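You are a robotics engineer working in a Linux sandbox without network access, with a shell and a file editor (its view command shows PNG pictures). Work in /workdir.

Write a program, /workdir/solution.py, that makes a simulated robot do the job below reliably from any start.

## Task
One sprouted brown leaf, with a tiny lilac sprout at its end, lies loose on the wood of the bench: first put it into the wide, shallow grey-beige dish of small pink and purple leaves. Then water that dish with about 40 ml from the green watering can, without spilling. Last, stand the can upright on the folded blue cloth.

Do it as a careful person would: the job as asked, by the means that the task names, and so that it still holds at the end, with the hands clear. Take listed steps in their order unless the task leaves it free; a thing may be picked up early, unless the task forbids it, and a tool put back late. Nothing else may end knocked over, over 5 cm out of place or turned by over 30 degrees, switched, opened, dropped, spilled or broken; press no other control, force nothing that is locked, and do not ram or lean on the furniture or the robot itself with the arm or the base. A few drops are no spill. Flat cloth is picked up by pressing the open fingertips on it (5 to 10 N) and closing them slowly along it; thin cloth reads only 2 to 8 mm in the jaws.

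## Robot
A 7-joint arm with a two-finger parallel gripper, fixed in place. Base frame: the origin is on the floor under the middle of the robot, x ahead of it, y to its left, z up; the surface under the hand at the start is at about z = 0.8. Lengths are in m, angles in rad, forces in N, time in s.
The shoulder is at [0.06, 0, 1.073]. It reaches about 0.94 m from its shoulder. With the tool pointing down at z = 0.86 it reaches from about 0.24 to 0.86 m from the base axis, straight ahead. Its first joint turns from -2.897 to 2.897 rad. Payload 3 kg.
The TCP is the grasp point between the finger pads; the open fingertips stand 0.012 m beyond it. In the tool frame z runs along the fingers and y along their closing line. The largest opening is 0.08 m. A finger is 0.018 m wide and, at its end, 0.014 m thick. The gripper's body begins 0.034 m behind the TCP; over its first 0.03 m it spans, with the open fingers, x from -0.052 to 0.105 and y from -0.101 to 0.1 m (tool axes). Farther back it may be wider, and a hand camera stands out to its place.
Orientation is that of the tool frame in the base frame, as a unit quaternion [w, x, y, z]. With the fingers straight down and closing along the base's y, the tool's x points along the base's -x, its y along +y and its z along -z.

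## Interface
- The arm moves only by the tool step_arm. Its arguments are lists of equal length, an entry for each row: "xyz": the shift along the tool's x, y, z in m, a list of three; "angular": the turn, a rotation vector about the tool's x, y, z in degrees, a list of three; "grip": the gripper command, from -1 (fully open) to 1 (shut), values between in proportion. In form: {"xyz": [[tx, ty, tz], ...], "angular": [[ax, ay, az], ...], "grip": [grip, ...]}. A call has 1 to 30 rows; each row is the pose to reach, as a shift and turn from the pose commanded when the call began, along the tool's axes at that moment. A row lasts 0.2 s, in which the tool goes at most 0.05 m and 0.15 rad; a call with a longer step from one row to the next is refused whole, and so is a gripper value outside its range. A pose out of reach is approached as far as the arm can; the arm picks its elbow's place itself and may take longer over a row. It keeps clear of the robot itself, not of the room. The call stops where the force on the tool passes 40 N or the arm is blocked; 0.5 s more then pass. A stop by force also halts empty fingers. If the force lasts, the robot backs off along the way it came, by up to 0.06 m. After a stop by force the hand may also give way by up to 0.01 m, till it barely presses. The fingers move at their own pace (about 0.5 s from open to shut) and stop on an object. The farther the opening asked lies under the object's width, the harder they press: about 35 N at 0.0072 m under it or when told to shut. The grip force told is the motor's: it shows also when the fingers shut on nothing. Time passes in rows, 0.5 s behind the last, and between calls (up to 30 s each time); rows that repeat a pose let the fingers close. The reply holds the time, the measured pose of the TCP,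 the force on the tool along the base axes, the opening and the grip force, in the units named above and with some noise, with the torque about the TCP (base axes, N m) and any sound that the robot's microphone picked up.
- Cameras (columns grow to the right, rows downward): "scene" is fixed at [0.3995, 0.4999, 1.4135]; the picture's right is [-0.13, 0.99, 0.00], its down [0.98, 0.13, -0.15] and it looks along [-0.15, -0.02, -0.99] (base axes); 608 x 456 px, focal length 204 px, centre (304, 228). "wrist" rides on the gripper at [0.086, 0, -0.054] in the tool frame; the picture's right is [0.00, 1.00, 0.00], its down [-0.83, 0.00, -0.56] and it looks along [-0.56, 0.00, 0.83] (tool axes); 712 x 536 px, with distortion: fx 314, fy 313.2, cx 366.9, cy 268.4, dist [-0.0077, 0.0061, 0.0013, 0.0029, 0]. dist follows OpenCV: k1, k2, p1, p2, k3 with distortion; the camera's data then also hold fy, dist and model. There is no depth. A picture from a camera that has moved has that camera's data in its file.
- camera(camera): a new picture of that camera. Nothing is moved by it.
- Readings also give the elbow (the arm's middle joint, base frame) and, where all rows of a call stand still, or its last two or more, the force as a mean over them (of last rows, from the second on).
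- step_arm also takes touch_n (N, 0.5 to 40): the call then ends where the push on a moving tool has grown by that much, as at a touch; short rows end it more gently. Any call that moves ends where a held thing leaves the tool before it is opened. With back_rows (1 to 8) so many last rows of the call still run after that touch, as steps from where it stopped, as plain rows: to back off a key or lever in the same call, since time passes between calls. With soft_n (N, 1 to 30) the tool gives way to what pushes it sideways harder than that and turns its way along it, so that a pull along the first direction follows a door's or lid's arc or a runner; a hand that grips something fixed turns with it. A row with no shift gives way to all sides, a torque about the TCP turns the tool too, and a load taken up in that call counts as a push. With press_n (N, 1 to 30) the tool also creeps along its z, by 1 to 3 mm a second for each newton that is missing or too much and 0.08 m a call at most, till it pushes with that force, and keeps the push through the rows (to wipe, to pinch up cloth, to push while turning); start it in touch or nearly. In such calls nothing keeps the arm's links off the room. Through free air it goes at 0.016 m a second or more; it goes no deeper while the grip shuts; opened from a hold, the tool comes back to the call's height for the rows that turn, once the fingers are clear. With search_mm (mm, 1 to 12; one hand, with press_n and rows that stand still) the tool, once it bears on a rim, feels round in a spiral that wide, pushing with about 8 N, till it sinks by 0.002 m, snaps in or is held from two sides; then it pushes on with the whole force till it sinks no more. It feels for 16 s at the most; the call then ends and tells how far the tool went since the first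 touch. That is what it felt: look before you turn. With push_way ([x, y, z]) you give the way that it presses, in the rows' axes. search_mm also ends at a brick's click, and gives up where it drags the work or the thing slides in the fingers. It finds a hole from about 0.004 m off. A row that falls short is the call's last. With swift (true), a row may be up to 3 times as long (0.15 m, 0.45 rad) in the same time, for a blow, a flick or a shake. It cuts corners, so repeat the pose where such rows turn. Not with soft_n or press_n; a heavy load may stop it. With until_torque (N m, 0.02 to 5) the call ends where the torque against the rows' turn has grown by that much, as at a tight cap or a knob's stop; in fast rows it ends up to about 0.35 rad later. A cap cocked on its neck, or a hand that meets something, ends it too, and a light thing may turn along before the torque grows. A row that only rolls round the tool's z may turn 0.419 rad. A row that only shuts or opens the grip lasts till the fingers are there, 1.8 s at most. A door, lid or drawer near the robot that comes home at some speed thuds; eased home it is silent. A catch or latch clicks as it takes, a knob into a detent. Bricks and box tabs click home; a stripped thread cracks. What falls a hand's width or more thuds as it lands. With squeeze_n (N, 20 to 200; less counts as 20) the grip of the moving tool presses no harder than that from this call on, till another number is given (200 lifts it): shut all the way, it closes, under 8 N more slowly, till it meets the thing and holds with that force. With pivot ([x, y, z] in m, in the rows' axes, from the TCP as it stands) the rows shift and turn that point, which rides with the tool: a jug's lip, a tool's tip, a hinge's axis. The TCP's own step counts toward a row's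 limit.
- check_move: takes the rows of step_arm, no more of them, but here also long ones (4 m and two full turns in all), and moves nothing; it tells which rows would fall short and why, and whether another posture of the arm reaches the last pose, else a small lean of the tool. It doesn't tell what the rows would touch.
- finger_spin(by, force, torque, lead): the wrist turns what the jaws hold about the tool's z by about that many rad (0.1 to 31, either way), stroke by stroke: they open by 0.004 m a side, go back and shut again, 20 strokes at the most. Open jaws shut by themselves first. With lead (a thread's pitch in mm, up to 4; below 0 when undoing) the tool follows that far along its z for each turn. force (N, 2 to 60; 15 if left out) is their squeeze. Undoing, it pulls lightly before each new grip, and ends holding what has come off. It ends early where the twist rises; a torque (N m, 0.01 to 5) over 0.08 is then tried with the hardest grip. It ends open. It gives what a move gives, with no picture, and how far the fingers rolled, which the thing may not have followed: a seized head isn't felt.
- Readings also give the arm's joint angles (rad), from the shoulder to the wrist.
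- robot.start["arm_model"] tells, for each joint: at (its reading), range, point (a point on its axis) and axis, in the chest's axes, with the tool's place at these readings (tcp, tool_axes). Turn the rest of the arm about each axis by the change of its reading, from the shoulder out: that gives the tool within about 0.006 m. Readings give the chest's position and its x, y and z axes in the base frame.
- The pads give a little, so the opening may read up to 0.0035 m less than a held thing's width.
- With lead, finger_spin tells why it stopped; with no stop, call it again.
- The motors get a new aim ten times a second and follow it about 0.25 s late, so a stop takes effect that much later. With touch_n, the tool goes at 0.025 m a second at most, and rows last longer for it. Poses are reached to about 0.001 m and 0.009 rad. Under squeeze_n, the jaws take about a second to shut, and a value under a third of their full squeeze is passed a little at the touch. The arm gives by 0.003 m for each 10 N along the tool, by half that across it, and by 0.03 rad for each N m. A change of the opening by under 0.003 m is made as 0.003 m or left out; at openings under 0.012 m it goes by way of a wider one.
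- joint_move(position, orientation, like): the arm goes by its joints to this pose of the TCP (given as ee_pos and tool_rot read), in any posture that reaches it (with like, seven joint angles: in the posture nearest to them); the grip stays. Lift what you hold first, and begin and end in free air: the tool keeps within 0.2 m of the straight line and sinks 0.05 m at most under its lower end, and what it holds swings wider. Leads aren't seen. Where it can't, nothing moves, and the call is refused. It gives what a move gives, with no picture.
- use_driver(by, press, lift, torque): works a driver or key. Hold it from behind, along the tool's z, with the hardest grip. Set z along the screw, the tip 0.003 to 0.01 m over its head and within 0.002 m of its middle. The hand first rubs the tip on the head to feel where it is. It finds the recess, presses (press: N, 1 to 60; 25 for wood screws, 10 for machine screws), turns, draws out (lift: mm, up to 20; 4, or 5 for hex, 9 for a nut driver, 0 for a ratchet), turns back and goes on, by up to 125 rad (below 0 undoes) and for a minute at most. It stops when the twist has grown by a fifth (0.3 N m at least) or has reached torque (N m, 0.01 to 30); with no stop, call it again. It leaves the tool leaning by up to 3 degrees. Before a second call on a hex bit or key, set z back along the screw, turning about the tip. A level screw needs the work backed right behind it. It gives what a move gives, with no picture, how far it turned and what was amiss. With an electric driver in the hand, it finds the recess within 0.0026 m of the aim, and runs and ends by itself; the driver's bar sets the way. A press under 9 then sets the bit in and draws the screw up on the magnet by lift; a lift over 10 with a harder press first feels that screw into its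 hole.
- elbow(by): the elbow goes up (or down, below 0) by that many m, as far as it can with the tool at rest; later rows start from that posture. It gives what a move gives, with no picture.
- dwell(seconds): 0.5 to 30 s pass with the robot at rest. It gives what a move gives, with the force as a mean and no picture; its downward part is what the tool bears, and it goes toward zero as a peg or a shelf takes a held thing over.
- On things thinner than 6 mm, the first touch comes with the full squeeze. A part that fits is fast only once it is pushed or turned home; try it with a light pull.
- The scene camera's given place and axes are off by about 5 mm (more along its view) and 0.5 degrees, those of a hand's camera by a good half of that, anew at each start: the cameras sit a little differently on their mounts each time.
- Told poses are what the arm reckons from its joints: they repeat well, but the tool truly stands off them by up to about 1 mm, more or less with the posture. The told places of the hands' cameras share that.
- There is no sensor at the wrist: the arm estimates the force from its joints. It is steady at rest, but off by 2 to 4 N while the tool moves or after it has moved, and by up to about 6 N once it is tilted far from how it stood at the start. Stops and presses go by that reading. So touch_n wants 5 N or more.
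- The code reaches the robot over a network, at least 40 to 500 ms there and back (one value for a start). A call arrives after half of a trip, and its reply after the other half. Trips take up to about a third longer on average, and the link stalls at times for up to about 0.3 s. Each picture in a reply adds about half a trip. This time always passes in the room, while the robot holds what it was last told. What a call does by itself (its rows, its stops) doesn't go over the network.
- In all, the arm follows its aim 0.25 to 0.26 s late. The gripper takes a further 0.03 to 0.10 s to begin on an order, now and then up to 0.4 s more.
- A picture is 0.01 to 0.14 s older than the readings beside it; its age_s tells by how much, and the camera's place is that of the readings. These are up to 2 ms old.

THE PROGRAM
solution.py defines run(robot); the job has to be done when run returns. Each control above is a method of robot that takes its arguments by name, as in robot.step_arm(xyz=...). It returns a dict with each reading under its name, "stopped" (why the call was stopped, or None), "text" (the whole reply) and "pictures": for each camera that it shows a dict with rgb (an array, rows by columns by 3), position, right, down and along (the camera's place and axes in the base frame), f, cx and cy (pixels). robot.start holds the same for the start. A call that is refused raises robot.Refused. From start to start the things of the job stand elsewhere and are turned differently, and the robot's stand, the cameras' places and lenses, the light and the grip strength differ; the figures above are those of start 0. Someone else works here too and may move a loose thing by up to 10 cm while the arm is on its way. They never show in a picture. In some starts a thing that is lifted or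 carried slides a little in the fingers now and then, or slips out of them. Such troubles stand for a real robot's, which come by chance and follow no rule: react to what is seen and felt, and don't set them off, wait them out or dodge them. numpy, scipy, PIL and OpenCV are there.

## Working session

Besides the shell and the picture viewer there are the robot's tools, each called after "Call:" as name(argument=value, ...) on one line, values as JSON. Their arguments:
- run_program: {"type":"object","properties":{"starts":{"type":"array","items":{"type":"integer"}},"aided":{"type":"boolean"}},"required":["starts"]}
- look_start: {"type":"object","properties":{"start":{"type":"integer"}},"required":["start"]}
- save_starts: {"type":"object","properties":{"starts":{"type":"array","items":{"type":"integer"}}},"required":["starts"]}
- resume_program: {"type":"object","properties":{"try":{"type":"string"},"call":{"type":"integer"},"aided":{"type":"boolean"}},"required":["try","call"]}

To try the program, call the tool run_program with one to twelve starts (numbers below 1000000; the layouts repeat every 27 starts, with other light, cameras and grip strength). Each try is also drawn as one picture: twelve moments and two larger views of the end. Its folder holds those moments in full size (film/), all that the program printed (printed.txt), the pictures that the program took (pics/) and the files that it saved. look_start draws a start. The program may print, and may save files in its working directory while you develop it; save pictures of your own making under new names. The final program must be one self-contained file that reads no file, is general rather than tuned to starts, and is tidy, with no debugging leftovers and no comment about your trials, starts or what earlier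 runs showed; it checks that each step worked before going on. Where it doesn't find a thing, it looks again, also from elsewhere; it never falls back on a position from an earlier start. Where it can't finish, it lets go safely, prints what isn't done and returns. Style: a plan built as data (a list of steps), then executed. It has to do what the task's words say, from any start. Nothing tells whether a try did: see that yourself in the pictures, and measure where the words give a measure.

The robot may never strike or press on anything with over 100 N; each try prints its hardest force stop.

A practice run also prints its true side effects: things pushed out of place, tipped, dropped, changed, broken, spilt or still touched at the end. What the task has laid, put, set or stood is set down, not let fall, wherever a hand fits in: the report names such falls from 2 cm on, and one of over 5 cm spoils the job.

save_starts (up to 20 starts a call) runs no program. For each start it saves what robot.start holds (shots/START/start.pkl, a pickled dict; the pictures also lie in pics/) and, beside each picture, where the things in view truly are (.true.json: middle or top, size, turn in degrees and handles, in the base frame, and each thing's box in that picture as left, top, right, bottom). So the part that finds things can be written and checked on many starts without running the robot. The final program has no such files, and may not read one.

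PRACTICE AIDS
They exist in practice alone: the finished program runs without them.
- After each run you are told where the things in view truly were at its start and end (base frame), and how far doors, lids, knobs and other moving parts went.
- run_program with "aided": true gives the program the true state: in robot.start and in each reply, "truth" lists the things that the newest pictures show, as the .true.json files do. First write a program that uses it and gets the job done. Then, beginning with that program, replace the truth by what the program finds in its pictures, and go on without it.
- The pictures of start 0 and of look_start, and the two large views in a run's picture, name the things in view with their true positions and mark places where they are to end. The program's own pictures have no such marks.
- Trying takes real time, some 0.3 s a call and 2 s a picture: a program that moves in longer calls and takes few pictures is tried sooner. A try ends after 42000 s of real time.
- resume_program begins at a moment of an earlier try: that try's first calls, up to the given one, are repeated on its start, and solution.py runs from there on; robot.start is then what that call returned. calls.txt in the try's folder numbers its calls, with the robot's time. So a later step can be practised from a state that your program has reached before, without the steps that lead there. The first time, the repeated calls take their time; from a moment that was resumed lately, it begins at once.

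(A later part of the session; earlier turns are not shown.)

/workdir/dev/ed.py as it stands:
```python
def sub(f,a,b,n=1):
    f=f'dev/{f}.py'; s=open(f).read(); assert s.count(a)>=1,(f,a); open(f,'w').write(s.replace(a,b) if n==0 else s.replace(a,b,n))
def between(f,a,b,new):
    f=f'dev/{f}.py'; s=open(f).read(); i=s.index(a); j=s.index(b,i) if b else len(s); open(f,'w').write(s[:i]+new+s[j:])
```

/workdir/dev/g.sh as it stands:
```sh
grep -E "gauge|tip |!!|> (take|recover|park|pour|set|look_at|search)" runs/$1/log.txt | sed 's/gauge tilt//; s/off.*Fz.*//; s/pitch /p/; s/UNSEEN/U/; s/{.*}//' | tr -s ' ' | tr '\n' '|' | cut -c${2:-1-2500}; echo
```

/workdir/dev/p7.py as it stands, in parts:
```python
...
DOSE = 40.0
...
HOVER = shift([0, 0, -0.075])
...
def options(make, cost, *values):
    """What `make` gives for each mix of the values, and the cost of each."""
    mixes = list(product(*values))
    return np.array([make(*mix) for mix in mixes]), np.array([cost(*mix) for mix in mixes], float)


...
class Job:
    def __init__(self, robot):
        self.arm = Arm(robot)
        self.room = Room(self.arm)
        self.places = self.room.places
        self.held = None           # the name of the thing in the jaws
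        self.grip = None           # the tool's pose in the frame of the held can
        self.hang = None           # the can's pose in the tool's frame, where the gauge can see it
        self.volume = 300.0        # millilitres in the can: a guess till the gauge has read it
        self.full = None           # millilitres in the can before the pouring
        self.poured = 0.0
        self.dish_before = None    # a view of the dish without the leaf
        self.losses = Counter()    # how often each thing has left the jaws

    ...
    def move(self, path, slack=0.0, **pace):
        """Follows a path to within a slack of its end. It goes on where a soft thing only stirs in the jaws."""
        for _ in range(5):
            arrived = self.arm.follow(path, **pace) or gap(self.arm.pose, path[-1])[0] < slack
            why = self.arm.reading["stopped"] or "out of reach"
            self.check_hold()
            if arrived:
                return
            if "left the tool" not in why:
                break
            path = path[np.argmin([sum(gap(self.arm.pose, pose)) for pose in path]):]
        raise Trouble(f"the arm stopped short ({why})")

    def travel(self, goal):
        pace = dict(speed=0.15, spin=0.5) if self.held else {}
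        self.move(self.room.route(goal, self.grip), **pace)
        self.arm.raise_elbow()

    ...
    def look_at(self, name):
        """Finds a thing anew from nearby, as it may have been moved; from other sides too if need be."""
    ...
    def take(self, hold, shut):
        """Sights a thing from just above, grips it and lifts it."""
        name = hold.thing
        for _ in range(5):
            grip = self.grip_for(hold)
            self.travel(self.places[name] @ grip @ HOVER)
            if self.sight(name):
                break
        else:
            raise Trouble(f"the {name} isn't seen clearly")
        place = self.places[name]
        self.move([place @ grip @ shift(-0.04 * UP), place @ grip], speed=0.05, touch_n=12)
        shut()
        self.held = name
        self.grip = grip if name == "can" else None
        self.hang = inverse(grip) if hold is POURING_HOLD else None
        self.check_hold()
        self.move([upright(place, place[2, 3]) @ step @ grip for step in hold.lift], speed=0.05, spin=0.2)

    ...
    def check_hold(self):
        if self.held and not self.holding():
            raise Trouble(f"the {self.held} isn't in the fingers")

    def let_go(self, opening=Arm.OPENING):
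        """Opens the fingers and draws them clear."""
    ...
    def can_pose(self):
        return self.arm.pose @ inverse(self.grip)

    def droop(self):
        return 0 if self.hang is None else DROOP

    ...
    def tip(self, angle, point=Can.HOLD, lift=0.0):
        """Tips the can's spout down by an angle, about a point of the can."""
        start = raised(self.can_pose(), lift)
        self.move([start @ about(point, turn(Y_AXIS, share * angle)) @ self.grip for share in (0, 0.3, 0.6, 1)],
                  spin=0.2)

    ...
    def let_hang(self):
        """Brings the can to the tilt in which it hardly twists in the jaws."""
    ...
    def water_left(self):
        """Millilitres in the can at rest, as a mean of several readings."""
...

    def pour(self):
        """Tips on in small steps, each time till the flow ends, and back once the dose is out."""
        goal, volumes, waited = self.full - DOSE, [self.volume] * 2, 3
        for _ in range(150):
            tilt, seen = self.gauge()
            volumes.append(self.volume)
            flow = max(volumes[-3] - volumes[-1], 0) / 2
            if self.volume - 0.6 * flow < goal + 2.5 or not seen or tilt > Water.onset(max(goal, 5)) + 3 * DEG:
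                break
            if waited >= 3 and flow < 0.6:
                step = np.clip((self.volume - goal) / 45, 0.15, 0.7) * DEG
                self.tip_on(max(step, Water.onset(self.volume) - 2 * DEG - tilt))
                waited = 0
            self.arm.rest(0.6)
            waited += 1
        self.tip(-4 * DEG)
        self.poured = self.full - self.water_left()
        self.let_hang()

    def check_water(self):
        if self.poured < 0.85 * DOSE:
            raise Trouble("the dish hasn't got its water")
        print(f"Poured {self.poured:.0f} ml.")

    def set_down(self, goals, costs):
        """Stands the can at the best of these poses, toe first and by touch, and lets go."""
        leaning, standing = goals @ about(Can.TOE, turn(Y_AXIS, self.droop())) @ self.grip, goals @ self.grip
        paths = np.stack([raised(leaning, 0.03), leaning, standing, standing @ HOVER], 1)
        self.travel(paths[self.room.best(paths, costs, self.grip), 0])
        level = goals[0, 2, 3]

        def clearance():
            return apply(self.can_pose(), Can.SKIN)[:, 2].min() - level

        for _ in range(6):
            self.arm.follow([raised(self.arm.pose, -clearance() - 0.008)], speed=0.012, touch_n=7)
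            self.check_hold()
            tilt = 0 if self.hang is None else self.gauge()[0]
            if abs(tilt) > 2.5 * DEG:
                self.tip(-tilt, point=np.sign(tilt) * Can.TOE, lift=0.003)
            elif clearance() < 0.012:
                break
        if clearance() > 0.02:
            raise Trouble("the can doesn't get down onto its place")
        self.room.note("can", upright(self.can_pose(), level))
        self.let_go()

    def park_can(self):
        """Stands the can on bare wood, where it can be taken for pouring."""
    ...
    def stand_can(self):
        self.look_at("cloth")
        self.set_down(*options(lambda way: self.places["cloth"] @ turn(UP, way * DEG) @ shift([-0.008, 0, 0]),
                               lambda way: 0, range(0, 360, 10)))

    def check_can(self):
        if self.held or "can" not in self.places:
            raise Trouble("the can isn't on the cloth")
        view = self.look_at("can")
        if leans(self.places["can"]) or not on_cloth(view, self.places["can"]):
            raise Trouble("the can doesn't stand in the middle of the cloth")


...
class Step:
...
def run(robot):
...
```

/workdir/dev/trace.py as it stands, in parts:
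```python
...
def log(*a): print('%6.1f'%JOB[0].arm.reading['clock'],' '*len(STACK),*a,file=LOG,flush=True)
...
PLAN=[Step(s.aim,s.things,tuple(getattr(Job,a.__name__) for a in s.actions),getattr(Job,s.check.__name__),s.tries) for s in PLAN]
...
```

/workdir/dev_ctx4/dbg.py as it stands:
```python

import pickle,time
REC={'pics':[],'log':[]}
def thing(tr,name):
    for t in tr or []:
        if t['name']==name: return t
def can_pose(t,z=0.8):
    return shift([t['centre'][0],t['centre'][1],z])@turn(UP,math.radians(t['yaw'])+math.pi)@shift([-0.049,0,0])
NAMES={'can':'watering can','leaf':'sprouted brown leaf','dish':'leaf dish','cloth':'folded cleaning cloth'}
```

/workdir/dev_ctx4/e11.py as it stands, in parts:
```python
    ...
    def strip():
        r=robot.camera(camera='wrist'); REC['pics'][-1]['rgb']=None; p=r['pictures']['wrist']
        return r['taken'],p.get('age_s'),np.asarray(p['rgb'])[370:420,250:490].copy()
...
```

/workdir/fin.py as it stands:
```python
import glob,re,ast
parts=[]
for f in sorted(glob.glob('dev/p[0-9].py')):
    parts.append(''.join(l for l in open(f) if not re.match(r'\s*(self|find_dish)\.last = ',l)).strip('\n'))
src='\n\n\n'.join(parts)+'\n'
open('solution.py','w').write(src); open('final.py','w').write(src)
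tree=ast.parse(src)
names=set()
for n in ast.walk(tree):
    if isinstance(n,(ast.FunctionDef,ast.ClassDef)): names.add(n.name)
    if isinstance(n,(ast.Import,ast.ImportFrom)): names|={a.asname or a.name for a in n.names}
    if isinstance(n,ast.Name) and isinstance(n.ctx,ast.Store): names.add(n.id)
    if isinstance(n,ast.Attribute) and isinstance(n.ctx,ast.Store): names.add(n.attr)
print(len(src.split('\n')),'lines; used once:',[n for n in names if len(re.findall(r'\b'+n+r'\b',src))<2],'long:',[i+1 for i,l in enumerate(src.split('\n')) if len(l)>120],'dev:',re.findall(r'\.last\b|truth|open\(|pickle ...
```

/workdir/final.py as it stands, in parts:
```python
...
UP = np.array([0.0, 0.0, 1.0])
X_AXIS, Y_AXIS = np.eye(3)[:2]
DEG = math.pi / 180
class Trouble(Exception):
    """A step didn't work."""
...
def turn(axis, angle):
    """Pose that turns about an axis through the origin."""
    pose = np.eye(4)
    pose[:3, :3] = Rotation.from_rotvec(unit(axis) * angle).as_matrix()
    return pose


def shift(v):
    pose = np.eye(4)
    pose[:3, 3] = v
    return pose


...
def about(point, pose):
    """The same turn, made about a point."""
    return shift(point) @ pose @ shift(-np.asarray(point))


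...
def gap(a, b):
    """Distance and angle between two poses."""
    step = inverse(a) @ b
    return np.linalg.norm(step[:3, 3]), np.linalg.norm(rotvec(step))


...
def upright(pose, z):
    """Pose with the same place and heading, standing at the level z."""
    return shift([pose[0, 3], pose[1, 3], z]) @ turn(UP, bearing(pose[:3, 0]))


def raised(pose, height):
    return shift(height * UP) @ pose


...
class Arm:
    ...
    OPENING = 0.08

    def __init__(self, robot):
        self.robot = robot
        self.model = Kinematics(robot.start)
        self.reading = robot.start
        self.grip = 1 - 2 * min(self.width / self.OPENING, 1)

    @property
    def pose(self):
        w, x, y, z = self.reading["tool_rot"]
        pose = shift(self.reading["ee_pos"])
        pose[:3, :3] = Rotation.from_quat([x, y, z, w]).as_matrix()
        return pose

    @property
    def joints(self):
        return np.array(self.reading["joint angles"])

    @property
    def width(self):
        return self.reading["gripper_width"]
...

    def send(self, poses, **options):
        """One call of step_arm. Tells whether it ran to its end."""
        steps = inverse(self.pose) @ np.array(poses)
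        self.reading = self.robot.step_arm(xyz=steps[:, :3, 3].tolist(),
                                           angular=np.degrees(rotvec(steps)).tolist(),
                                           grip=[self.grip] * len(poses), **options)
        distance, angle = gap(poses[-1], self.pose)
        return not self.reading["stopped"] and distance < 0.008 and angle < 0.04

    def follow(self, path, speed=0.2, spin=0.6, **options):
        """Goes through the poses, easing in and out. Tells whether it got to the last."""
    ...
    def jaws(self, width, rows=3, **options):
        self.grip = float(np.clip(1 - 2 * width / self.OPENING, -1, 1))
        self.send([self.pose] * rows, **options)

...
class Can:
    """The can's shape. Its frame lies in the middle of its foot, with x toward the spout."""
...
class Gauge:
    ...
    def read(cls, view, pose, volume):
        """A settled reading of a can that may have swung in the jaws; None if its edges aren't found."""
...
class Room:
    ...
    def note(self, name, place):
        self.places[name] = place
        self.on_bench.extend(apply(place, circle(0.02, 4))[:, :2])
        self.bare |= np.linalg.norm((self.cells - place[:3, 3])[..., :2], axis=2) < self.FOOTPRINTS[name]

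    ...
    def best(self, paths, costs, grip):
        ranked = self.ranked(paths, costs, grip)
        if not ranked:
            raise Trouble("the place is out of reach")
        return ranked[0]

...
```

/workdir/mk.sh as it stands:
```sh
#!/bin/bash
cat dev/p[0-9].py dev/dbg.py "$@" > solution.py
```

Call:
run_program(starts=[64819,56713])

```text
start 64819: the program ran to its end; ended at 224 s after 155 calls; force stops 0; side effects: none; picture: runs/046_start64819/film.png
truly, at the start (base frame, m): sprouted brown leaf middle [0.289, 0.553, 0.809], turned 40.0 degrees; leaf dish middle [0.244, 0.825, 0.819], turned 0.0 degrees; watering can middle [0.605, 0.61, 0.894], turned 175.0 degrees; folded cleaning cloth middle [0.358, 0.333, 0.81], turned 153.0 degrees; bare green leaf middle [0.265, 0.738, 0.821], turned 0.0 degrees; sprouted pink leaf middle [0.196, 0.754, 0.824], turned 0.0 degrees; sprouted shrivelled leaf middle [0.227, 0.758, 0.823], turned 0.0 degrees; wide clay saucer middle [-0.04, 0.595, 0.811], turned 0.0 degrees; sprouted purple leaf middle [0.268, 0.776, 0.823], turned 0.0 degrees; bare shrivelled leaf middle [0.313, 0.765, 0.82], turned 3.0 degrees; bare green leaf middle [0.177, 0.794, 0.821], turned 0.0 degrees; sprouted pink leaf middle [0.214, 0.798, 0.824], turned 0.0 degrees; sprouted purple leaf middle [0.297, 0.802, 0.823], turned 0.0 degrees; sprouted pink leaf middle [0.258, 0.816, 0.824], turned 0.0 degrees; bare green leaf middle [0.171, 0.819, 0.821], turned 0.0 degrees; sprouted pink leaf middle [0.322, 0.816, 0.823], turned 0.0 degrees
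truly, at the end (base frame, m): sprouted brown leaf middle [0.239, 0.798, 0.835], turned 23.0 degrees; leaf dish middle [0.244, 0.825, 0.819], turned 0.0 degrees; watering can middle [0.398, 0.354, 0.914], turned -168.0 degrees; folded cleaning cloth middle [0.358, 0.333, 0.81], turned 153.0 degrees
Trouble: the arm stopped short (out of reach).
Trouble: the dish hasn't got its water.
Poured 42 ml.
Done.

start 56713: the program ran to its end; ended at 370 s after 222 calls; force stops 0; side effects: none; picture: runs/046_start56713/film.png
truly, at the start (base frame, m): sprouted brown leaf middle [0.327, 0.516, 0.809], turned -143.0 degrees; leaf dish middle [0.294, 0.825, 0.819], turned 0.0 degrees; watering can middle [0.674, 0.529, 0.894], turned -180.0 degrees; folded cleaning cloth middle [0.168, 0.327, 0.81], turned -128.0 degrees; callused leaf middle [-0.011, 0.566, 0.809], turned 0.0 degrees; callused leaf middle [0.039, 0.567, 0.809], turned 0.0 degrees; callused leaf middle [-0.03, 0.596, 0.81], turned 0.0 degrees; wide clay saucer middle [0.01, 0.595, 0.811], turned 0.0 degrees; callused leaf middle [0.047, 0.596, 0.81], turned 0.0 degrees; callused leaf middle [0.034, 0.624, 0.808], turned 0.0 degrees; leaf brush middle [-0.21, 0.57, 0.805], turned 20.0 degrees; bare long green leaf middle [-0.02, 0.759, 0.873], turned 0.0 degrees; sprouted long green leaf middle [-0.038, 0.768, 0.875], turned 0.0 degrees; sprouted yellowed leaf middle [0.001, 0.768, 0.874], turned 0.0 degrees; sprouted shrivelled leaf middle [-0.058, 0.776, 0.873], turned 1.0 degrees; sprouted long green leaf middle [0.024, 0.772, 0.874], turned 0.0 degrees
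truly, at the end (base frame, m): sprouted brown leaf middle [0.277, 0.785, 0.836], turned -164.0 degrees; leaf dish middle [0.294, 0.825, 0.819], turned 0.0 degrees; watering can middle [0.21, 0.319, 0.914], turned 161.0 degrees; folded cleaning cloth middle [0.168, 0.327, 0.81], turned -128.0 degrees
Trouble: the arm stopped short (out of reach).
Trouble: the dish hasn't got its water.
Trouble: the dish hasn't got its water.
Poured 36 ml.
Done.
```

```bash
cd /workdir && python fin.py; for s in 64819 56713; do echo == $s; grep -B9 -A14 -m1 '!!' runs/046_start$s/log.txt | sed 's/  */ /g' | cut -c1-190; done
```

```text
1501 lines; used once: [] long: [] dev: []
== 64819
 40.9 ranked 1 of 3 2 [ 0.95 101.37 201.68]
 40.9 > take can
 40.9 ranked 1 of 3 2 [ 0.95 101.37 201.68]
 47.6 travel [ 55. 75. 24. 176. -0. 22.] route 0 cost 0.48 len 0.48 q [ 1.1 0.57 -0.09 1.39 -0.34 1.03 -1.89] 
 47.6 sight can True (0.561 0.617 0.800 h-5 lean 0) 
 52.0 send True {'touch_n': 12} z 0.9751 aim 0.9751 w 0.0795 0.1 F [-1.7, 1.1, 0.1] 
 54.4 send True {'squeeze_n': 200} z 0.9752 aim 0.9751 w 0.0158 26.0 F [-1.9, 2.0, -0.3] 
 58.0 > let_hang
 58.9 send False {} z 1.0087 aim 1.0230 w 0.0158 26.5 F [-2.3, 0.7, -3.6] ['out of reach, approached as far as the arm can']
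 58.9 !! let_hang the arm stopped short (out of reach)
 58.9 > recover
 58.9 > let_hang
 60.1 gauge tilt 20.8 V 294.7 pitch 21.0 off [-0. -3. 0.] Fz None
 61.6 tip 0.00 
 61.6 > check_water
 61.6 !! check_water the dish hasn't got its water
 61.6 > take_can
 61.6 > move_can
 61.6 > park_can
 61.6 > set_down
 61.6 ranked 230 of 468 300 [0.39 0.39 0.43]
 66.2 travel [ 59. 73. 23. 180. 0. -1.] route 3 cost 0.30 len 0.30 q [ 0.95 0.61 0.1 1.28 -0.04 1.26 -2.1 ] over 0.000
 71.1 send False {'touch_n': 7} z 0.9984 aim 0.9932 w 0.0158 26.2 F [0.4, 0.1, -3.7] stopped in row 21: the force on the tool changed by as much as was asked; the commanded pose now lies on 
 71.1 gauge tilt 22.5 V 289.4 pitch 21.2 off [-0. -3. 0.] Fz None
== 56713
 45.3 ranked 3 of 3 0 [0.37 0.52 0.82]
 45.3 > take can
 45.3 ranked 3 of 3 0 [0.37 0.52 0.82]
 53.3 travel [ 46. 72. 25. 180. -0. 16.] route 0 cost 0.51 len 0.51 q [ 0.72 0.47 0.16 1.53 -0.34 0.98 -2.12] 
 53.3 sight can True (0.631 0.528 0.800 h0 lean 0) 
 58.1 send True {'touch_n': 12} z 0.9749 aim 0.9751 w 0.08 0.0 F [0.8, 0.7, 1.3] 
 60.6 send True {'squeeze_n': 200} z 0.9744 aim 0.9749 w 0.016 44.9 F [0.1, 1.4, 1.3] 
 64.4 > let_hang
 65.5 send False {} z 1.0087 aim 1.0230 w 0.016 45.2 F [-0.8, -0.6, -4.3] ['out of reach, approached as far as the arm can']
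 65.5 !! let_hang the arm stopped short (out of reach)
 65.5 > recover
 65.5 > let_hang
 67.5 gauge tilt 21.3 V 300.3 pitch 15.5 off [-0. 1. 0.] Fz None
 69.6 tip 0.00 
 69.6 > check_water
 69.6 !! check_water the dish hasn't got its water
 69.6 > take_can
 69.6 > move_can
 69.6 > park_can
 69.6 > set_down
 69.6 ranked 350 of 624 312 [0.4 0.45 0.46]
 74.8 travel [ 60. 66. 23. 180. 0. -7.] route 3 cost 0.74 len 0.32 q [ 0.81 0.42 0.26 1.6 -0. 1.19 -2.09] over 0.000
 79.4 send False {'touch_n': 7} z 0.9976 aim 0.9891 w 0.016 45.2 F [-0.3, -0.2, -2.5] stopped in row 19: the force on the tool changed by as much as was asked; the commanded pose now lies on
 79.4 gauge tilt 22.5 V 298.3 pitch 15.7 off [-0. 2. 0.] Fz None
```

```bash
cd /workdir && awk '$1>=125' runs/046_start56713/log.txt | grep "gauge\| tip \|> \|!!" | sed 's/  */ /g; s/gauge tilt //; s/ pitch / p/; s/ off.*Fz / F/' | awk '{printf "%s | ", $0} END{print ""}' | cut -c1-6000
```

```text
 129.9 > tip_to_brink |  131.5 22.0 V 294.4 p14.8 F-3.49 |  134.4 tip 5.00  |  136.0 27.1 V 296.8 p15.0 F-4.88 |  138.9 tip 5.00  |  140.5 32.1 V 297.3 p15.1 F-4.29 |  142.8 32.2 V 295.6 p15.2 F-4.28 |  145.1 32.1 V 297.6 p15.1 F-4.29 |  147.4 32.1 V 296.6 p15.1 F-4.3 |  149.7 32.1 V 296.6 p15.1 F-4.26 |  149.7 > pour |  149.7 32.2 V 296.1 p15.2 F-4.26 |  152.2 tip 0.84  |  153.7 32.9 V 299.1 p15.1 F-4.91 |  155.8 33.0 V 298.1 p15.2 F-4.91 |  157.8 32.9 V 299.8 p15.1 F-4.92 |  159.7 tip 0.70  |  161.1 33.7 V 297.5 p15.2 F-3.87 |  163.1 33.6 V 297.9 p15.1 F-3.87 |  165.2 33.7 V 298.6 p15.2 F-3.88 |  167.1 tip 0.70  |  168.5 34.5 V 293.5 p15.2 F-4.43 |  170.6 34.6 V 287.5 p15.2 F-4.32 |  172.7 34.5 V 283.3 p15.1 F-4.25 |  174.8 34.5 V 283.9 p15.2 F-4.21 |  177.0 34.4 V 285.5 p15.0 F-4.22 |  179.0 tip 0.64  |  180.4 34.9 V 275.1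 p15.2 F-4.02 |  182.5 34.8 V 271.1 p15.1 F-3.98 |  184.6 34.8 V 272.1 p15.2 F-3.99 |  186.7 34.8 V 271.5 p15.1 F-4.0 |  188.6 tip 0.33  |  190.1 35.3 V 265.7 p15.2 F-3.74 |  192.1 35.3 V 260.2 p15.2 F-3.69 |  194.2 tip -4.00  |  195.9 31.3 V 262.8 p15.0 F-4.56 |  198.3 31.3 V 263.0 p15.0 F-4.55 |  200.5 31.3 V 263.5 p15.0 F-4.56 |  202.7 31.3 V 262.8 p15.0 F-4.56 |  202.7 > let_hang |  202.7 31.3 V 262.0 p15.0 F-4.56 |  206.5 tip -9.33  |  206.5 > check_water |  206.5 !! check_water the dish hasn't got its water |  206.5 > take_can |  206.5 > move_can |  206.5 > park_can |  206.5 > set_down |  215.3 21.8 V 257.1 p14.9 FNone |  219.7 tip -21.77 {'point': array([0.067, 0. , 0. ]), 'lift': 0.003} |  221.6 -0.6 V 249.3 p14.7 FNone |  221.6 > let_go |  227.3 > look_at can |  236.6 > take can |  257.0 > let_hang |  258.4 20.9 V 259.8 p15.2 FNone |  260.2 tip 0.00  |  260.2 > bring_can_to_dish |  260.2 > look_at dish |  263.8 22.2 V 264.7 p15.2 FNone |  272.6 > tip_to_brink |  274.3 22.1 V 256.7 p15.3 F-3.92 |  277.2 tip 5.00  |  278.9 26.8 V 260.7 p15.2 F-3.76 |  281.7 tip 5.00  |  283.3 32.0 V 261.9 p15.4 F-4.34 |  285.4 tip 1.42  |  287.0 33.7 V 261.6 p15.4 F-3.51 |  289.3 33.7 V 260.6 p15.4 F-3.52 |  291.6 33.6 V 263.8 p15.3 F-3.53 |  293.9 33.8 V 260.9 p15.5 F-3.51 |  296.2 33.7 V 263.4 p15.4 F-3.49 |  296.2 > pour |  296.2 33.6 V 265.4 p15.3 F-3.49 |  298.8 tip 0.23  |  300.3 33.6 V 265.2 p15.3 F-3.48 |  302.4 33.7 V 262.6 p15.4 F-3.47 |  304.4 33.6 V 263.0 p15.3 F-3.46 |  306.5 33.6 V 264.8 p15.3 F-3.45 |  308.4 tip 0.26  |  309.8 34.1 V 263.1 p15.4 F-3.16 |  311.9 34.0 V 264.0 p15.3 F-3.17 |  313.9 34.0 V 263.0 p15.3 F-3.17 |  315.8 tip 0.15  |  317.3 34.1 V 263.4 p15.3 F-3.18 |  319.4 34.0 V 263.7 p15.3 F-3.18 |  321.4 34.1 V 262.9 p15.3 F-3.19 |  323.2 tip 0.15  |  324.6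 34.4 V 259.0 p15.3 F-4.56 |  326.6 tip -4.00  |  328.2 30.3 V 260.0 p15.2 F-3.94 |  330.4 30.2 V 261.3 p15.2 F-3.95 |  332.7 30.3 V 261.0 p15.2 F-3.93 |  334.9 30.3 V 258.9 p15.3 F-3.93 |  334.9 > let_hang |  334.9 30.3 V 259.2 p15.2 F-3.93 |  338.5 tip -8.26  |  338.5 > check_water |  338.5 > stand_can |  338.5 > look_at cloth |  343.0 21.8 V 262.1 p15.0 FNone |  343.0 > set_down |  351.9 22.2 V 265.7 p15.1 FNone |  356.2 tip -22.22 {'point': array([0.067, 0. , 0. ]), 'lift': 0.003} |  357.9 -0.1 V 246.6 p15.3 FNone |  357.9 > let_go |  364.0 > check_can |  364.0 > look_at can | 
```

```bash
cd /workdir && cat > /tmp/e.py <<'EOF'
exec(open('dev/ed.py').read())
sub('p2','''    def send(self''','''    @property
    def hindrance(self):
        """Why the last move fell short."""
        return self.reading["stopped"] or ("out of reach" if "out of reach" in self.reading["text"] else "held up")

    def send(self''')
between('p7','''        """Follows a path to within''','''            path = path[np.argmin''','''        """Follows a path to within a slack of its end. It goes on where a soft thing only stirs in the jaws."""
        for again in range(5):
            arrived = self.arm.follow(path, **pace) or gap(self.arm.pose, path[-1])[0] < slack
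            why = self.arm.hindrance
            self.check_hold()
            if arrived:
                return
            if "left the tool" not in why and (again or why != "out of reach"):
                break
''')
sub('p7','''    def pour(self):
        """Tips on in small''','''    def trickle(self):
        """Tips on in small''')
sub('p7','''        self.tip(-4 * DEG)
        self.poured = self.full - self.water_left()
        self.let_hang()
''','''        self.tip(-4 * DEG)

    def pour(self):
        """Lets out the dose, measures it with the water at rest, and tops it up if it is short."""
        for _ in range(2):
            self.trickle()
            self.poured = self.full - self.water_left()
            if self.poured > 0.9 * DOSE:
                break
        self.let_hang()
''')
EOF
grep -n "def send" dev/p*.py; python - <<'EOF'
import re
s=open('/tmp/e.py').read()
import subprocess
f=subprocess.run("grep -l 'def send' dev/p[0-9].py",shell=True,capture_output=True,text=True).stdout.strip()[4:6]
exec(s.replace("sub('p2'",f"sub('{f}'"))
EOF
python fin.py && cp dev/p[0-9].py dev_ctx7/; python -c "print([ (s, s%27) for s in [81022,83725,86426,89100,91802,94504,97206,99908,102610,105312,108013,110719]])"
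```

```text
dev/p2.py:105:    def send(self, poses, **options):
1513 lines; used once: [] long: [] dev: []
[(81022, 22), (83725, 25), (86426, 26), (89100, 0), (91802, 2), (94504, 4), (97206, 6), (99908, 8), (102610, 10), (105312, 12), (108013, 13), (110719, 19)]
```

Call:
run_program(starts=[81022,83725,86426,89100,91802,94504,97206,99908,102610,105312,108013,110719])

```text
start 81022: the program ran to its end; ended at 234 s after 165 calls; force stops 0; side effects: none; picture: runs/047_start81022/film.png
truly, at the start (base frame, m): sprouted brown leaf middle [0.227, 0.574, 0.809], turned 52.0 degrees; leaf dish middle [0.194, 0.875, 0.819], turned 0.0 degrees; watering can middle [0.513, 0.673, 0.894], turned 162.0 degrees; folded cleaning cloth middle [0.452, 0.428, 0.81], turned 123.0 degrees; callused leaf middle [-0.111, 0.616, 0.809], turned 0.0 degrees; callused leaf middle [-0.13, 0.646, 0.81], turned 0.0 degrees; callused leaf middle [-0.061, 0.617, 0.809], turned 0.0 degrees; leaf brush middle [-0.31, 0.62, 0.805], turned 20.0 degrees; wide clay saucer middle [-0.09, 0.645, 0.811], turned 0.0 degrees; callused leaf middle [-0.053, 0.646, 0.81], turned 0.0 degrees; callused leaf middle [-0.066, 0.674, 0.808], turned 0.0 degrees; bare long green leaf middle [-0.12, 0.809, 0.873], turned 0.0 degrees
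truly, at the end (base frame, m): sprouted brown leaf middle [0.178, 0.837, 0.837], turned 26.0 degrees; leaf dish middle [0.194, 0.875, 0.819], turned 0.0 degrees; watering can middle [0.486, 0.451, 0.914], turned -148.0 degrees; folded cleaning cloth middle [0.452, 0.428, 0.81], turned 123.0 degrees
Poured 43 ml.
Done.

start 83725: the program ran to its end; ended at 168 s after 119 calls; force stops 0; side effects: none; picture: runs/047_start83725/film.png
truly, at the start (base frame, m): sprouted brown leaf middle [0.229, 0.503, 0.809], turned 76.0 degrees; leaf dish middle [0.194, 0.825, 0.819], turned 0.0 degrees; watering can middle [0.666, 0.495, 0.894], turned 155.0 degrees; folded cleaning cloth middle [0.284, 0.32, 0.81], turned -174.0 degrees
truly, at the end (base frame, m): sprouted brown leaf middle [0.184, 0.799, 0.834], turned 32.0 degrees; leaf dish middle [0.194, 0.825, 0.819], turned 0.0 degrees; watering can middle [0.321, 0.31, 0.914], turned 154.0 degrees; folded cleaning cloth middle [0.284, 0.32, 0.81], turned -174.0 degrees
Poured 39 ml.
Done.

start 86426: the program ran to its end; ended at 213 s after 159 calls; force stops 0; side effects: watering can was let fall 3 cm into its place; picture: runs/047_start86426/film.png
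truly, at the start (base frame, m): sprouted brown leaf middle [0.245, 0.535, 0.809], turned -24.0 degrees; leaf dish middle [0.194, 0.825, 0.819], turned 0.0 degrees; watering can middle [0.475, 0.568, 0.894], turned -178.0 degrees; folded cleaning cloth middle [0.111, 0.314, 0.81], turned 174.0 degrees; callused leaf middle [-0.061, 0.567, 0.809], turned 0.0 degrees; callused leaf middle [-0.053, 0.596, 0.81], turned 0.0 degrees; callused leaf middle [-0.066, 0.624, 0.808], turned 0.0 degrees; wide clay saucer middle [-0.09, 0.595, 0.811], turned 0.0 degrees; callused leaf middle [-0.111, 0.566, 0.809], turned 0.0 degrees; sprouted pink leaf middle [0.146, 0.754, 0.824], turned 0.0 degrees; sprouted long green leaf middle [-0.076, 0.772, 0.874], turned 0.0 degrees; callused leaf middle [-0.13, 0.596, 0.81], turned 0.0 degrees; bare long green leaf middle [-0.052, 0.785, 0.873], turned 0.0 degrees; sprouted shrivelled leaf middle [0.177, 0.758, 0.823], turned 0.0 degrees; bare green leaf middle [0.215, 0.738, 0.821], turned 0.0 degrees; sprouted yellowed leaf middle [-0.099, 0.768, 0.874], turned 0.0 degrees
truly, at the end (base frame, m): sprouted brown leaf middle [0.182, 0.798, 0.833], turned 20.0 degrees; leaf dish middle [0.194, 0.825, 0.819], turned 0.0 degrees; watering can middle [0.169, 0.341, 0.914], turned 157.0 degrees; folded cleaning cloth middle [0.111, 0.314, 0.81], turned 174.0 degrees
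Trouble: the leaf isn't in the fingers.
Trouble: the leaf isn't in the dish.
Poured 37 ml.
Trouble: the can isn't in the fingers.
Done.

start 89100: the program ran to its end; ended at 242 s after 171 calls; force stops 0; side effects: none; picture: runs/047_start89100/film.png
truly, at the start (base frame, m): sprouted brown leaf middle [0.327, 0.531, 0.809], turned -132.0 degrees; leaf dish middle [0.294, 0.825, 0.819], turned 0.0 degrees; watering can middle [0.625, 0.67, 0.894], turned -3.0 degrees; folded cleaning cloth middle [0.159, 0.361, 0.81], turned -155.0 degrees; callused leaf middle [0.039, 0.567, 0.809], turned 0.0 degrees; callused leaf middle [0.047, 0.596, 0.81], turned 0.0 degrees; callused leaf middle [-0.011, 0.566, 0.809], turned 0.0 degrees; wide clay saucer middle [0.01, 0.595, 0.811], turned 0.0 degrees; callused leaf middle [0.034, 0.624, 0.808], turned 0.0 degrees; callused leaf middle [-0.03, 0.596, 0.81], turned 0.0 degrees; sprouted long green leaf middle [0.024, 0.772, 0.874], turned 0.0 degrees; sprouted yellowed leaf middle [0.001, 0.768, 0.874], turned 0.0 degrees; bare long green leaf middle [0.048, 0.785, 0.873], turned 0.0 degrees; bare long green leaf middle [-0.02, 0.759, 0.873], turned 0.0 degrees; sprouted pink leaf middle [0.246, 0.754, 0.824], turned 0.0 degrees; sprouted long green leaf middle [-0.038, 0.768, 0.875], turned 0.0 degrees
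truly, at the end (base frame, m): sprouted brown leaf middle [0.277, 0.786, 0.836], turned -161.0 degrees; leaf dish middle [0.294, 0.825, 0.819], turned 0.0 degrees; watering can middle [0.201, 0.364, 0.914], turned 174.0 degrees; folded cleaning cloth middle [0.159, 0.361, 0.81], turned -155.0 degrees
Poured 39 ml.
Done.

start 91802: the program ran to its end; ended at 244 s after 157 calls; force stops 0; side effects: none; picture: runs/047_start91802/film.png
truly, at the start (base frame, m): sprouted brown leaf middle [0.307, 0.548, 0.809], turned 21.0 degrees; leaf dish middle [0.294, 0.825, 0.819], turned 0.0 degrees; watering can middle [0.537, 0.535, 0.894], turned 15.0 degrees; folded cleaning cloth middle [0.571, 0.309, 0.81], turned -2.0 degrees; callused leaf middle [-0.011, 0.566, 0.809], turned 0.0 degrees; callused leaf middle [-0.03, 0.596, 0.81], turned 0.0 degrees; callused leaf middle [0.039, 0.567, 0.809], turned 0.0 degrees; leaf brush middle [-0.21, 0.57, 0.805], turned 20.0 degrees; wide clay saucer middle [0.01, 0.595, 0.811], turned 0.0 degrees; callused leaf middle [0.047, 0.596, 0.81], turned 0.0 degrees; callused leaf middle [0.034, 0.624, 0.808], turned 0.0 degrees; bare long green leaf middle [-0.02, 0.759, 0.873], turned 0.0 degrees; pot of soil middle [-0.22, 0.71, 0.839], turned 0.0 degrees; sprouted long green leaf middle [-0.038, 0.768, 0.875], turned 0.0 degrees; sprouted shrivelled leaf middle [-0.058, 0.776, 0.873], turned 1.0 degrees; sprouted yellowed leaf middle [0.001, 0.768, 0.874], turned 0.0 degrees
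truly, at the end (base frame, m): sprouted brown leaf middle [0.277, 0.781, 0.835], turned -175.0 degrees; leaf dish middle [0.294, 0.825, 0.819], turned 0.0 degrees; watering can middle [0.604, 0.335, 0.914], turned -152.0 degrees; folded cleaning cloth middle [0.571, 0.309, 0.81], turned -2.0 degrees
Poured 39 ml.
Done.

start 94504: the program ran to its end; ended at 261 s after 171 calls; force stops 0; side effects: none; picture: runs/047_start94504/film.png
truly, at the start (base frame, m): sprouted brown leaf middle [0.279, 0.514, 0.809], turned -139.0 degrees; leaf dish middle [0.244, 0.825, 0.819], turned 0.0 degrees; watering can middle [0.566, 0.546, 0.894], turned -78.0 degrees; folded cleaning cloth middle [0.335, 0.36, 0.81], turned -2.0 degrees
truly, at the end (base frame, m): sprouted brown leaf middle [0.236, 0.799, 0.836], turned -153.0 degrees; leaf dish middle [0.244, 0.825, 0.819], turned 0.0 degrees; watering can middle [0.374, 0.369, 0.914], turned -173.0 degrees; folded cleaning cloth middle [0.335, 0.36, 0.81], turned -2.0 degrees
Trouble: the can isn't in the fingers.
Trouble: the dish hasn't got its water.
Trouble: the can isn't in the fingers.
Trouble: the dish hasn't got its water.
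Poured 38 ml.
Done.

start 97206: the program ran to its end; ended at 178 s after 125 calls; force stops 0; side effects: none; picture: runs/047_start97206/film.png
truly, at the start (base frame, m): sprouted brown leaf middle [0.242, 0.544, 0.809], turned 75.0 degrees; leaf dish middle [0.244, 0.825, 0.819], turned 0.0 degrees; watering can middle [0.606, 0.521, 0.894], turned -63.0 degrees; folded cleaning cloth middle [0.233, 0.342, 0.81], turned -33.0 degrees
truly, at the end (base frame, m): sprouted brown leaf middle [0.237, 0.799, 0.835], turned 29.0 degrees; leaf dish middle [0.244, 0.825, 0.819], turned 0.0 degrees; watering can middle [0.276, 0.344, 0.914], turned 166.0 degrees; folded cleaning cloth middle [0.233, 0.342, 0.81], turned -33.0 degrees
Poured 39 ml.
Done.

start 99908: the program ran to its end; ended at 201 s after 145 calls; force stops 0; side effects: none; picture: runs/047_start99908/film.png
truly, at the start (base frame, m): sprouted brown leaf middle [0.279, 0.567, 0.809], turned -101.0 degrees; leaf dish middle [0.244, 0.875, 0.819], turned 0.0 degrees; watering can middle [0.714, 0.521, 0.894], turned 131.0 degrees; folded cleaning cloth middle [0.443, 0.474, 0.81], turned 85.0 degrees; callused leaf middle [-0.061, 0.616, 0.809], turned 0.0 degrees; callused leaf middle [-0.011, 0.617, 0.809], turned 0.0 degrees; callused leaf middle [-0.08, 0.646, 0.81], turned 0.0 degrees; wide clay saucer middle [-0.04, 0.645, 0.811], turned 0.0 degrees; callused leaf middle [-0.003, 0.646, 0.81], turned 0.0 degrees; callused leaf middle [-0.016, 0.674, 0.808], turned 0.0 degrees; leaf brush middle [-0.26, 0.62, 0.805], turned 20.0 degrees; bare long green leaf middle [-0.07, 0.809, 0.873], turned 0.0 degrees; sprouted long green leaf middle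 [-0.088, 0.818, 0.875], turned 0.0 degrees; sprouted yellowed leaf middle [-0.049, 0.818, 0.874], turned 0.0 degrees; sprouted shrivelled leaf middle [-0.108, 0.826, 0.873], turned 1.0 degrees; sprouted long green leaf middle [-0.026, 0.822, 0.874], turned 0.0 degrees
truly, at the end (base frame, m): sprouted brown leaf middle [0.232, 0.846, 0.834], turned -137.0 degrees; leaf dish middle [0.244, 0.875, 0.819], turned 0.0 degrees; watering can middle [0.471, 0.5, 0.914], turned -146.0 degrees; folded cleaning cloth middle [0.443, 0.474, 0.81], turned 85.0 degrees
Poured 40 ml.
Done.

start 102610: the program ran to its end; ended at 227 s after 121 calls; force stops 0; side effects: none; picture: runs/047_start102610/film.png
truly, at the start (base frame, m): sprouted brown leaf middle [0.308, 0.515, 0.809], turned -24.0 degrees; leaf dish middle [0.244, 0.825, 0.819], turned 0.0 degrees; watering can middle [0.508, 0.528, 0.894], turned -21.0 degrees; folded cleaning cloth middle [0.193, 0.317, 0.81], turned 114.0 degrees
truly, at the end (base frame, m): sprouted brown leaf middle [0.238, 0.799, 0.835], turned 28.0 degrees; leaf dish middle [0.244, 0.825, 0.819], turned 0.0 degrees; watering can middle [0.233, 0.31, 0.914], turned 153.0 degrees; folded cleaning cloth middle [0.193, 0.317, 0.81], turned 114.0 degrees
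Poured 45 ml.
Done.

start 105312: the program ran to its end; ended at 252 s after 147 calls; force stops 0; side effects: none; picture: runs/047_start105312/film.png
truly, at the start (base frame, m): sprouted brown leaf middle [0.34, 0.529, 0.809], turned 90.0 degrees; leaf dish middle [0.294, 0.825, 0.819], turned 0.0 degrees; watering can middle [0.611, 0.509, 0.894], turned 24.0 degrees; folded cleaning cloth middle [0.214, 0.345, 0.81], turned -19.0 degrees; callused leaf middle [0.039, 0.567, 0.809], turned 0.0 degrees; callused leaf middle [0.047, 0.596, 0.81], turned 0.0 degrees; wide clay saucer middle [0.01, 0.595, 0.811], turned 0.0 degrees; callused leaf middle [0.034, 0.624, 0.808], turned 0.0 degrees; sprouted pink leaf middle [0.246, 0.754, 0.824], turned 0.0 degrees
truly, at the end (base frame, m): sprouted brown leaf middle [0.275, 0.78, 0.834], turned 10.0 degrees; leaf dish middle [0.294, 0.825, 0.819], turned 0.0 degrees; watering can middle [0.255, 0.341, 0.914], turned 171.0 degrees; folded cleaning cloth middle [0.214, 0.345, 0.81], turned -19.0 degrees
Poured 45 ml.
Done.

start 108013: the program ran to its end; ended at 207 s after 126 calls; force stops 0; side effects: none; picture: runs/047_start108013/film.png
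truly, at the start (base frame, m): sprouted brown leaf middle [0.327, 0.516, 0.809], turned -143.0 degrees; leaf dish middle [0.294, 0.825, 0.819], turned 0.0 degrees; watering can middle [0.674, 0.529, 0.894], turned -180.0 degrees; folded cleaning cloth middle [0.168, 0.327, 0.81], turned -128.0 degrees
truly, at the end (base frame, m): sprouted brown leaf middle [0.293, 0.834, 0.83], turned 34.0 degrees; leaf dish middle [0.294, 0.825, 0.819], turned 0.0 degrees; watering can middle [0.203, 0.316, 0.914], turned 160.0 degrees; folded cleaning cloth middle [0.168, 0.327, 0.81], turned -128.0 degrees
Poured 37 ml.
Done.

start 110719: the program ran to its end; ended at 176 s after 130 calls; force stops 0; side effects: none; picture: runs/047_start110719/film.png
truly, at the start (base frame, m): sprouted brown leaf middle [0.289, 0.553, 0.809], turned 40.0 degrees; leaf dish middle [0.244, 0.825, 0.819], turned 0.0 degrees; watering can middle [0.605, 0.61, 0.894], turned 175.0 degrees; folded cleaning cloth middle [0.358, 0.333, 0.81], turned 153.0 degrees; callused leaf middle [-0.061, 0.566, 0.809], turned 0.0 degrees; callused leaf middle [-0.08, 0.596, 0.81], turned 0.0 degrees; callused leaf middle [-0.011, 0.567, 0.809], turned 0.0 degrees; wide clay saucer middle [-0.04, 0.595, 0.811], turned 0.0 degrees; callused leaf middle [-0.003, 0.596, 0.81], turned 0.0 degrees; leaf brush middle [-0.26, 0.57, 0.805], turned 20.0 degrees; callused leaf middle [-0.016, 0.624, 0.808], turned 0.0 degrees; bare long green leaf middle [-0.07, 0.759, 0.873], turned 0.0 degrees; sprouted long green leaf middle [-0.088, 0.768, 0.875], turned 0.0 degrees; sprouted shrivelled leaf middle [-0.108, 0.776, 0.873], turned 1.0 degrees; sprouted yellowed leaf middle [-0.049, 0.768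, 0.874], turned 0.0 degrees; bare long green leaf middle [-0.129, 0.786, 0.873], turned 0.0 degrees
truly, at the end (base frame, m): sprouted brown leaf middle [0.234, 0.82, 0.829], turned 6.0 degrees; leaf dish middle [0.244, 0.825, 0.819], turned 0.0 degrees; watering can middle [0.399, 0.342, 0.914], turned -178.0 degrees; folded cleaning cloth middle [0.358, 0.333, 0.81], turned 153.0 degrees
Poured 40 ml.
Done.
```

```bash
cd /workdir && cat > /tmp/e.py <<'EOF'
exec(open('dev/ed.py').read())
sub('p7','''        self.dish_before = None ''','''        self.stood = False         # whether the can was set down where it is, and didn't slip there
        self.dish_before = None ''')
sub('p7','''        self.held = name
''','''        self.held, self.stood = name, False
''')
sub('p7','''        self.room.note("can", upright(self.can_pose(), level))
        self.let_go()
''','''        self.room.note("can", upright(self.can_pose(), level))
        self.let_go()
        self.stood = True
''')
sub('p7','''        if self.held or "can" not in self.places:
            raise Trouble("the can isn't on the cloth")
''','''        if not self.stood or "can" not in self.places:
            raise Trouble("the can hasn't been set down on the cloth")
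''')
EOF
python /tmp/e.py; cat > dev/x_fault2.py <<'EOF'

# fault injection (dev only): the can is first let fall 3 cm onto the cloth
DONE=[]
def bad_stand(job):
    if DONE: return Job.stand_can(job)
    DONE.append(1)
    job.look_at("cloth")
    goals,costs=options(lambda way: job.places["cloth"] @ turn(UP, way * DEG) @ shift([-0.008, 0, 0]),lambda way: 0, range(0, 360, 10))
    leaning, standing = goals @ about(Can.TOE, turn(Y_AXIS, job.droop())) @ job.grip, goals @ job.grip
    paths = np.stack([raised(leaning, 0.03), leaning, standing, standing @ HOVER], 1)
    job.travel(paths[job.room.best(paths, costs, job.grip), 0])
    log('fault drop'); job.arm.jaws(0.04); job.arm.jaws(0,rows=5); job.check_hold()
PLAN[2]=Step(PLAN[2].aim,PLAN[2].things,(Job.hold_can,bad_stand),PLAN[2].check)
EOF
./mk.sh dev/trace.py dev/x_fault2.py && echo built
```

```text
built
```

Call:
run_program(starts=[26,10,2,21])

```text
start 26: the program ran to its end; ended at 226 s after 136 calls; force stops 0; side effects: none; picture: runs/048_start26/film.png
truly, at the start (base frame, m): sprouted brown leaf middle [0.245, 0.535, 0.809], turned -24.0 degrees; leaf dish middle [0.194, 0.825, 0.819], turned 0.0 degrees; watering can middle [0.475, 0.568, 0.894], turned -178.0 degrees; folded cleaning cloth middle [0.111, 0.314, 0.81], turned 174.0 degrees; callused leaf middle [-0.111, 0.566, 0.809], turned 0.0 degrees; callused leaf middle [-0.061, 0.567, 0.809], turned 0.0 degrees; callused leaf middle [-0.13, 0.596, 0.81], turned 0.0 degrees; wide clay saucer middle [-0.09, 0.595, 0.811], turned 0.0 degrees; callused leaf middle [-0.053, 0.596, 0.81], turned 0.0 degrees; callused leaf middle [-0.066, 0.624, 0.808], turned 0.0 degrees; bare long green leaf middle [-0.12, 0.759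, 0.873], turned 0.0 degrees; leaf brush middle [-0.31, 0.57, 0.805], turned 20.0 degrees; sprouted yellowed leaf middle [-0.099, 0.768, 0.874], turned 0.0 degrees; sprouted long green leaf middle [-0.138, 0.768, 0.875], turned 0.0 degrees; sprouted long green leaf middle [-0.076, 0.772, 0.874], turned 0.0 degrees; sprouted shrivelled leaf middle [-0.158, 0.776, 0.873], turned 1.0 degrees
truly, at the end (base frame, m): sprouted brown leaf middle [0.191, 0.801, 0.834], turned 54.0 degrees; leaf dish middle [0.194, 0.825, 0.819], turned 0.0 degrees; watering can middle [0.151, 0.311, 0.914], turned 163.0 degrees; folded cleaning cloth middle [0.11, 0.314, 0.81], turned 174.0 degrees
Poured 43 ml.
Trouble: the can isn't in the fingers.
Trouble: the can hasn't been set down on the cloth.
Done.

start 10: the program ran to its end; ended at 216 s after 131 calls; force stops 0; side effects: none; picture: runs/048_start10/film.png
truly, at the start (base frame, m): sprouted brown leaf middle [0.308, 0.515, 0.809], turned -24.0 degrees; leaf dish middle [0.244, 0.825, 0.819], turned 0.0 degrees; watering can middle [0.508, 0.528, 0.894], turned -21.0 degrees; folded cleaning cloth middle [0.193, 0.317, 0.81], turned 114.0 degrees; callused leaf middle [-0.061, 0.566, 0.809], turned 0.0 degrees; callused leaf middle [-0.011, 0.567, 0.809], turned 0.0 degrees; callused leaf middle [-0.08, 0.596, 0.81], turned 0.0 degrees; wide clay saucer middle [-0.04, 0.595, 0.811], turned 0.0 degrees; callused leaf middle [-0.003, 0.596, 0.81], turned 0.0 degrees; callused leaf middle [-0.016, 0.624, 0.808], turned 0.0 degrees; leaf brush middle [-0.26, 0.57, 0.805], turned 20.0 degrees
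truly, at the end (base frame, m): sprouted brown leaf middle [0.23, 0.801, 0.834], turned 20.0 degrees; leaf dish middle [0.244, 0.825, 0.819], turned 0.0 degrees; watering can middle [0.231, 0.3, 0.914], turned 152.0 degrees; folded cleaning cloth middle [0.193, 0.317, 0.81], turned 114.0 degrees
Poured 38 ml.
Trouble: the can isn't in the fingers.
Trouble: the can hasn't been set down on the cloth.
Done.

start 2: the program ran to its end; ended at 272 s after 167 calls; force stops 0; side effects: none; picture: runs/048_start2/film.png
truly, at the start (base frame, m): sprouted brown leaf middle [0.307, 0.548, 0.809], turned 21.0 degrees; leaf dish middle [0.294, 0.825, 0.819], turned 0.0 degrees; watering can middle [0.537, 0.535, 0.894], turned 15.0 degrees; folded cleaning cloth middle [0.571, 0.309, 0.81], turned -2.0 degrees; callused leaf middle [-0.011, 0.566, 0.809], turned 0.0 degrees; callused leaf middle [0.039, 0.567, 0.809], turned 0.0 degrees; callused leaf middle [-0.03, 0.596, 0.81], turned 0.0 degrees; wide clay saucer middle [0.01, 0.595, 0.811], turned 0.0 degrees; callused leaf middle [0.047, 0.596, 0.81], turned 0.0 degrees; callused leaf middle [0.034, 0.624, 0.808], turned 0.0 degrees; leaf brush middle [-0.21, 0.57, 0.805], turned 20.0 degrees; bare long green leaf middle [-0.02, 0.759, 0.873], turned 0.0 degrees; sprouted yellowed leaf middle [0.001, 0.768, 0.874], turned 0.0 degrees; sprouted long green leaf middle [-0.038, 0.768, 0.875], turned 0.0 degrees; sprouted shrivelled leaf middle [-0.058, 0.776, 0.873], turned 1.0 degrees; sprouted long green leaf middle [0.024, 0.772, 0.874], turned 0.0 degrees
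truly, at the end (base frame, m): leaf dish middle [0.294, 0.825, 0.819], turned 0.0 degrees; watering can middle [0.597, 0.341, 0.914], turned -142.0 degrees; folded cleaning cloth middle [0.57, 0.309, 0.81], turned -2.0 degrees
Poured 40 ml.
Trouble: the can isn't in the fingers.
Trouble: the can hasn't been set down on the cloth.
Done.

start 21: the program ran to its end; ended at 307 s after 172 calls; force stops 0; side effects: none; picture: runs/048_start21/film.png
truly, at the start (base frame, m): sprouted brown leaf middle [0.264, 0.594, 0.809], turned 69.0 degrees; leaf dish middle [0.244, 0.875, 0.819], turned 0.0 degrees; watering can middle [0.658, 0.603, 0.894], turned -22.0 degrees; folded cleaning cloth middle [0.139, 0.382, 0.81], turned -58.0 degrees
truly, at the end (base frame, m): sprouted brown leaf middle [0.232, 0.839, 0.837], turned 23.0 degrees; leaf dish middle [0.244, 0.875, 0.819], turned 0.0 degrees; watering can middle [0.175, 0.358, 0.914], turned 142.0 degrees; folded cleaning cloth middle [0.138, 0.382, 0.81], turned -58.0 degrees
Poured 41 ml.
Trouble: the can isn't in the fingers.
Trouble: the can hasn't been set down on the cloth.
Done.
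```

```bash
cd /workdir && python fin.py; for s in 26 10 2 21; do echo == $s; sed -n '/fault drop/,$p' runs/048_start$s/log.txt | grep "find can\|sight\|!!\|park_can\|squeeze_n\|unhook" | sed 's/  */ /g' | cut -c1-90; done
```

```text
1515 lines; used once: [] long: [] dev: []
== 26
 171.0 unhook 0.068 0.046 ratio 0.67
 171.0 !! check_can the can hasn't been set down on the cloth
 175.7 find can (0.092 0.328 0.820 h-18 lean 0) 
 182.3 sight can True (0.084 0.328 0.820 h-19 lean 0) 
 189.4 send True {'squeeze_n': 200} z 0.9948 aim 0.9949 w 0.016 24.5 F [-1.3, -0.4, -0.3] 
 220.9 unhook 0.082 0.050 ratio 0.61
 225.8 find can (0.109 0.329 0.820 h-17 lean 0) 
== 10
 162.4 unhook 0.076 0.049 ratio 0.65
 162.4 !! check_can the can hasn't been set down on the cloth
 167.3 find can (0.186 0.324 0.820 h-28 lean 0) 
 174.5 sight can True (0.190 0.324 0.820 h-28 lean 0) 
 181.4 send True {'squeeze_n': 200} z 0.9949 aim 0.9954 w 0.016 23.1 F [0.1, 0.6, 1.2] 
 210.6 unhook 0.096 0.049 ratio 0.51
 215.5 find can (0.186 0.323 0.820 h-29 lean 0) 
== 2
 206.0 unhook 0.055 0.036 ratio 0.66
 206.0 !! check_can the can hasn't been set down on the cloth
 214.7 find can False False 
 219.4 find can (0.553 0.301 0.820 h29 lean 0) 
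 225.4 sight can True (0.551 0.304 0.820 h28 lean 0) 
 232.2 send True {'squeeze_n': 200} z 0.9945 aim 0.9943 w 0.0157 36.6 F [-2.4, 0.4, 0.2] 
 262.2 unhook 0.082 0.042 ratio 0.52
 271.4 find can (0.560 0.310 0.820 h38 lean 0) 
== 21
 249.4 unhook 0.083 0.053 ratio 0.64
 249.4 !! check_can the can hasn't been set down on the cloth
 254.6 find can (0.114 0.392 0.820 h-5 lean 0) 
 262.8 sight can True (0.112 0.395 0.820 h-5 lean 0) 
 269.9 send True {'squeeze_n': 200} z 0.9951 aim 0.9951 w 0.016 22.8 F [-0.8, -0.8, 0.2] 
 301.8 unhook 0.093 0.050 ratio 0.54
 306.4 find can (0.138 0.387 0.820 h-38 lean 0) 
```

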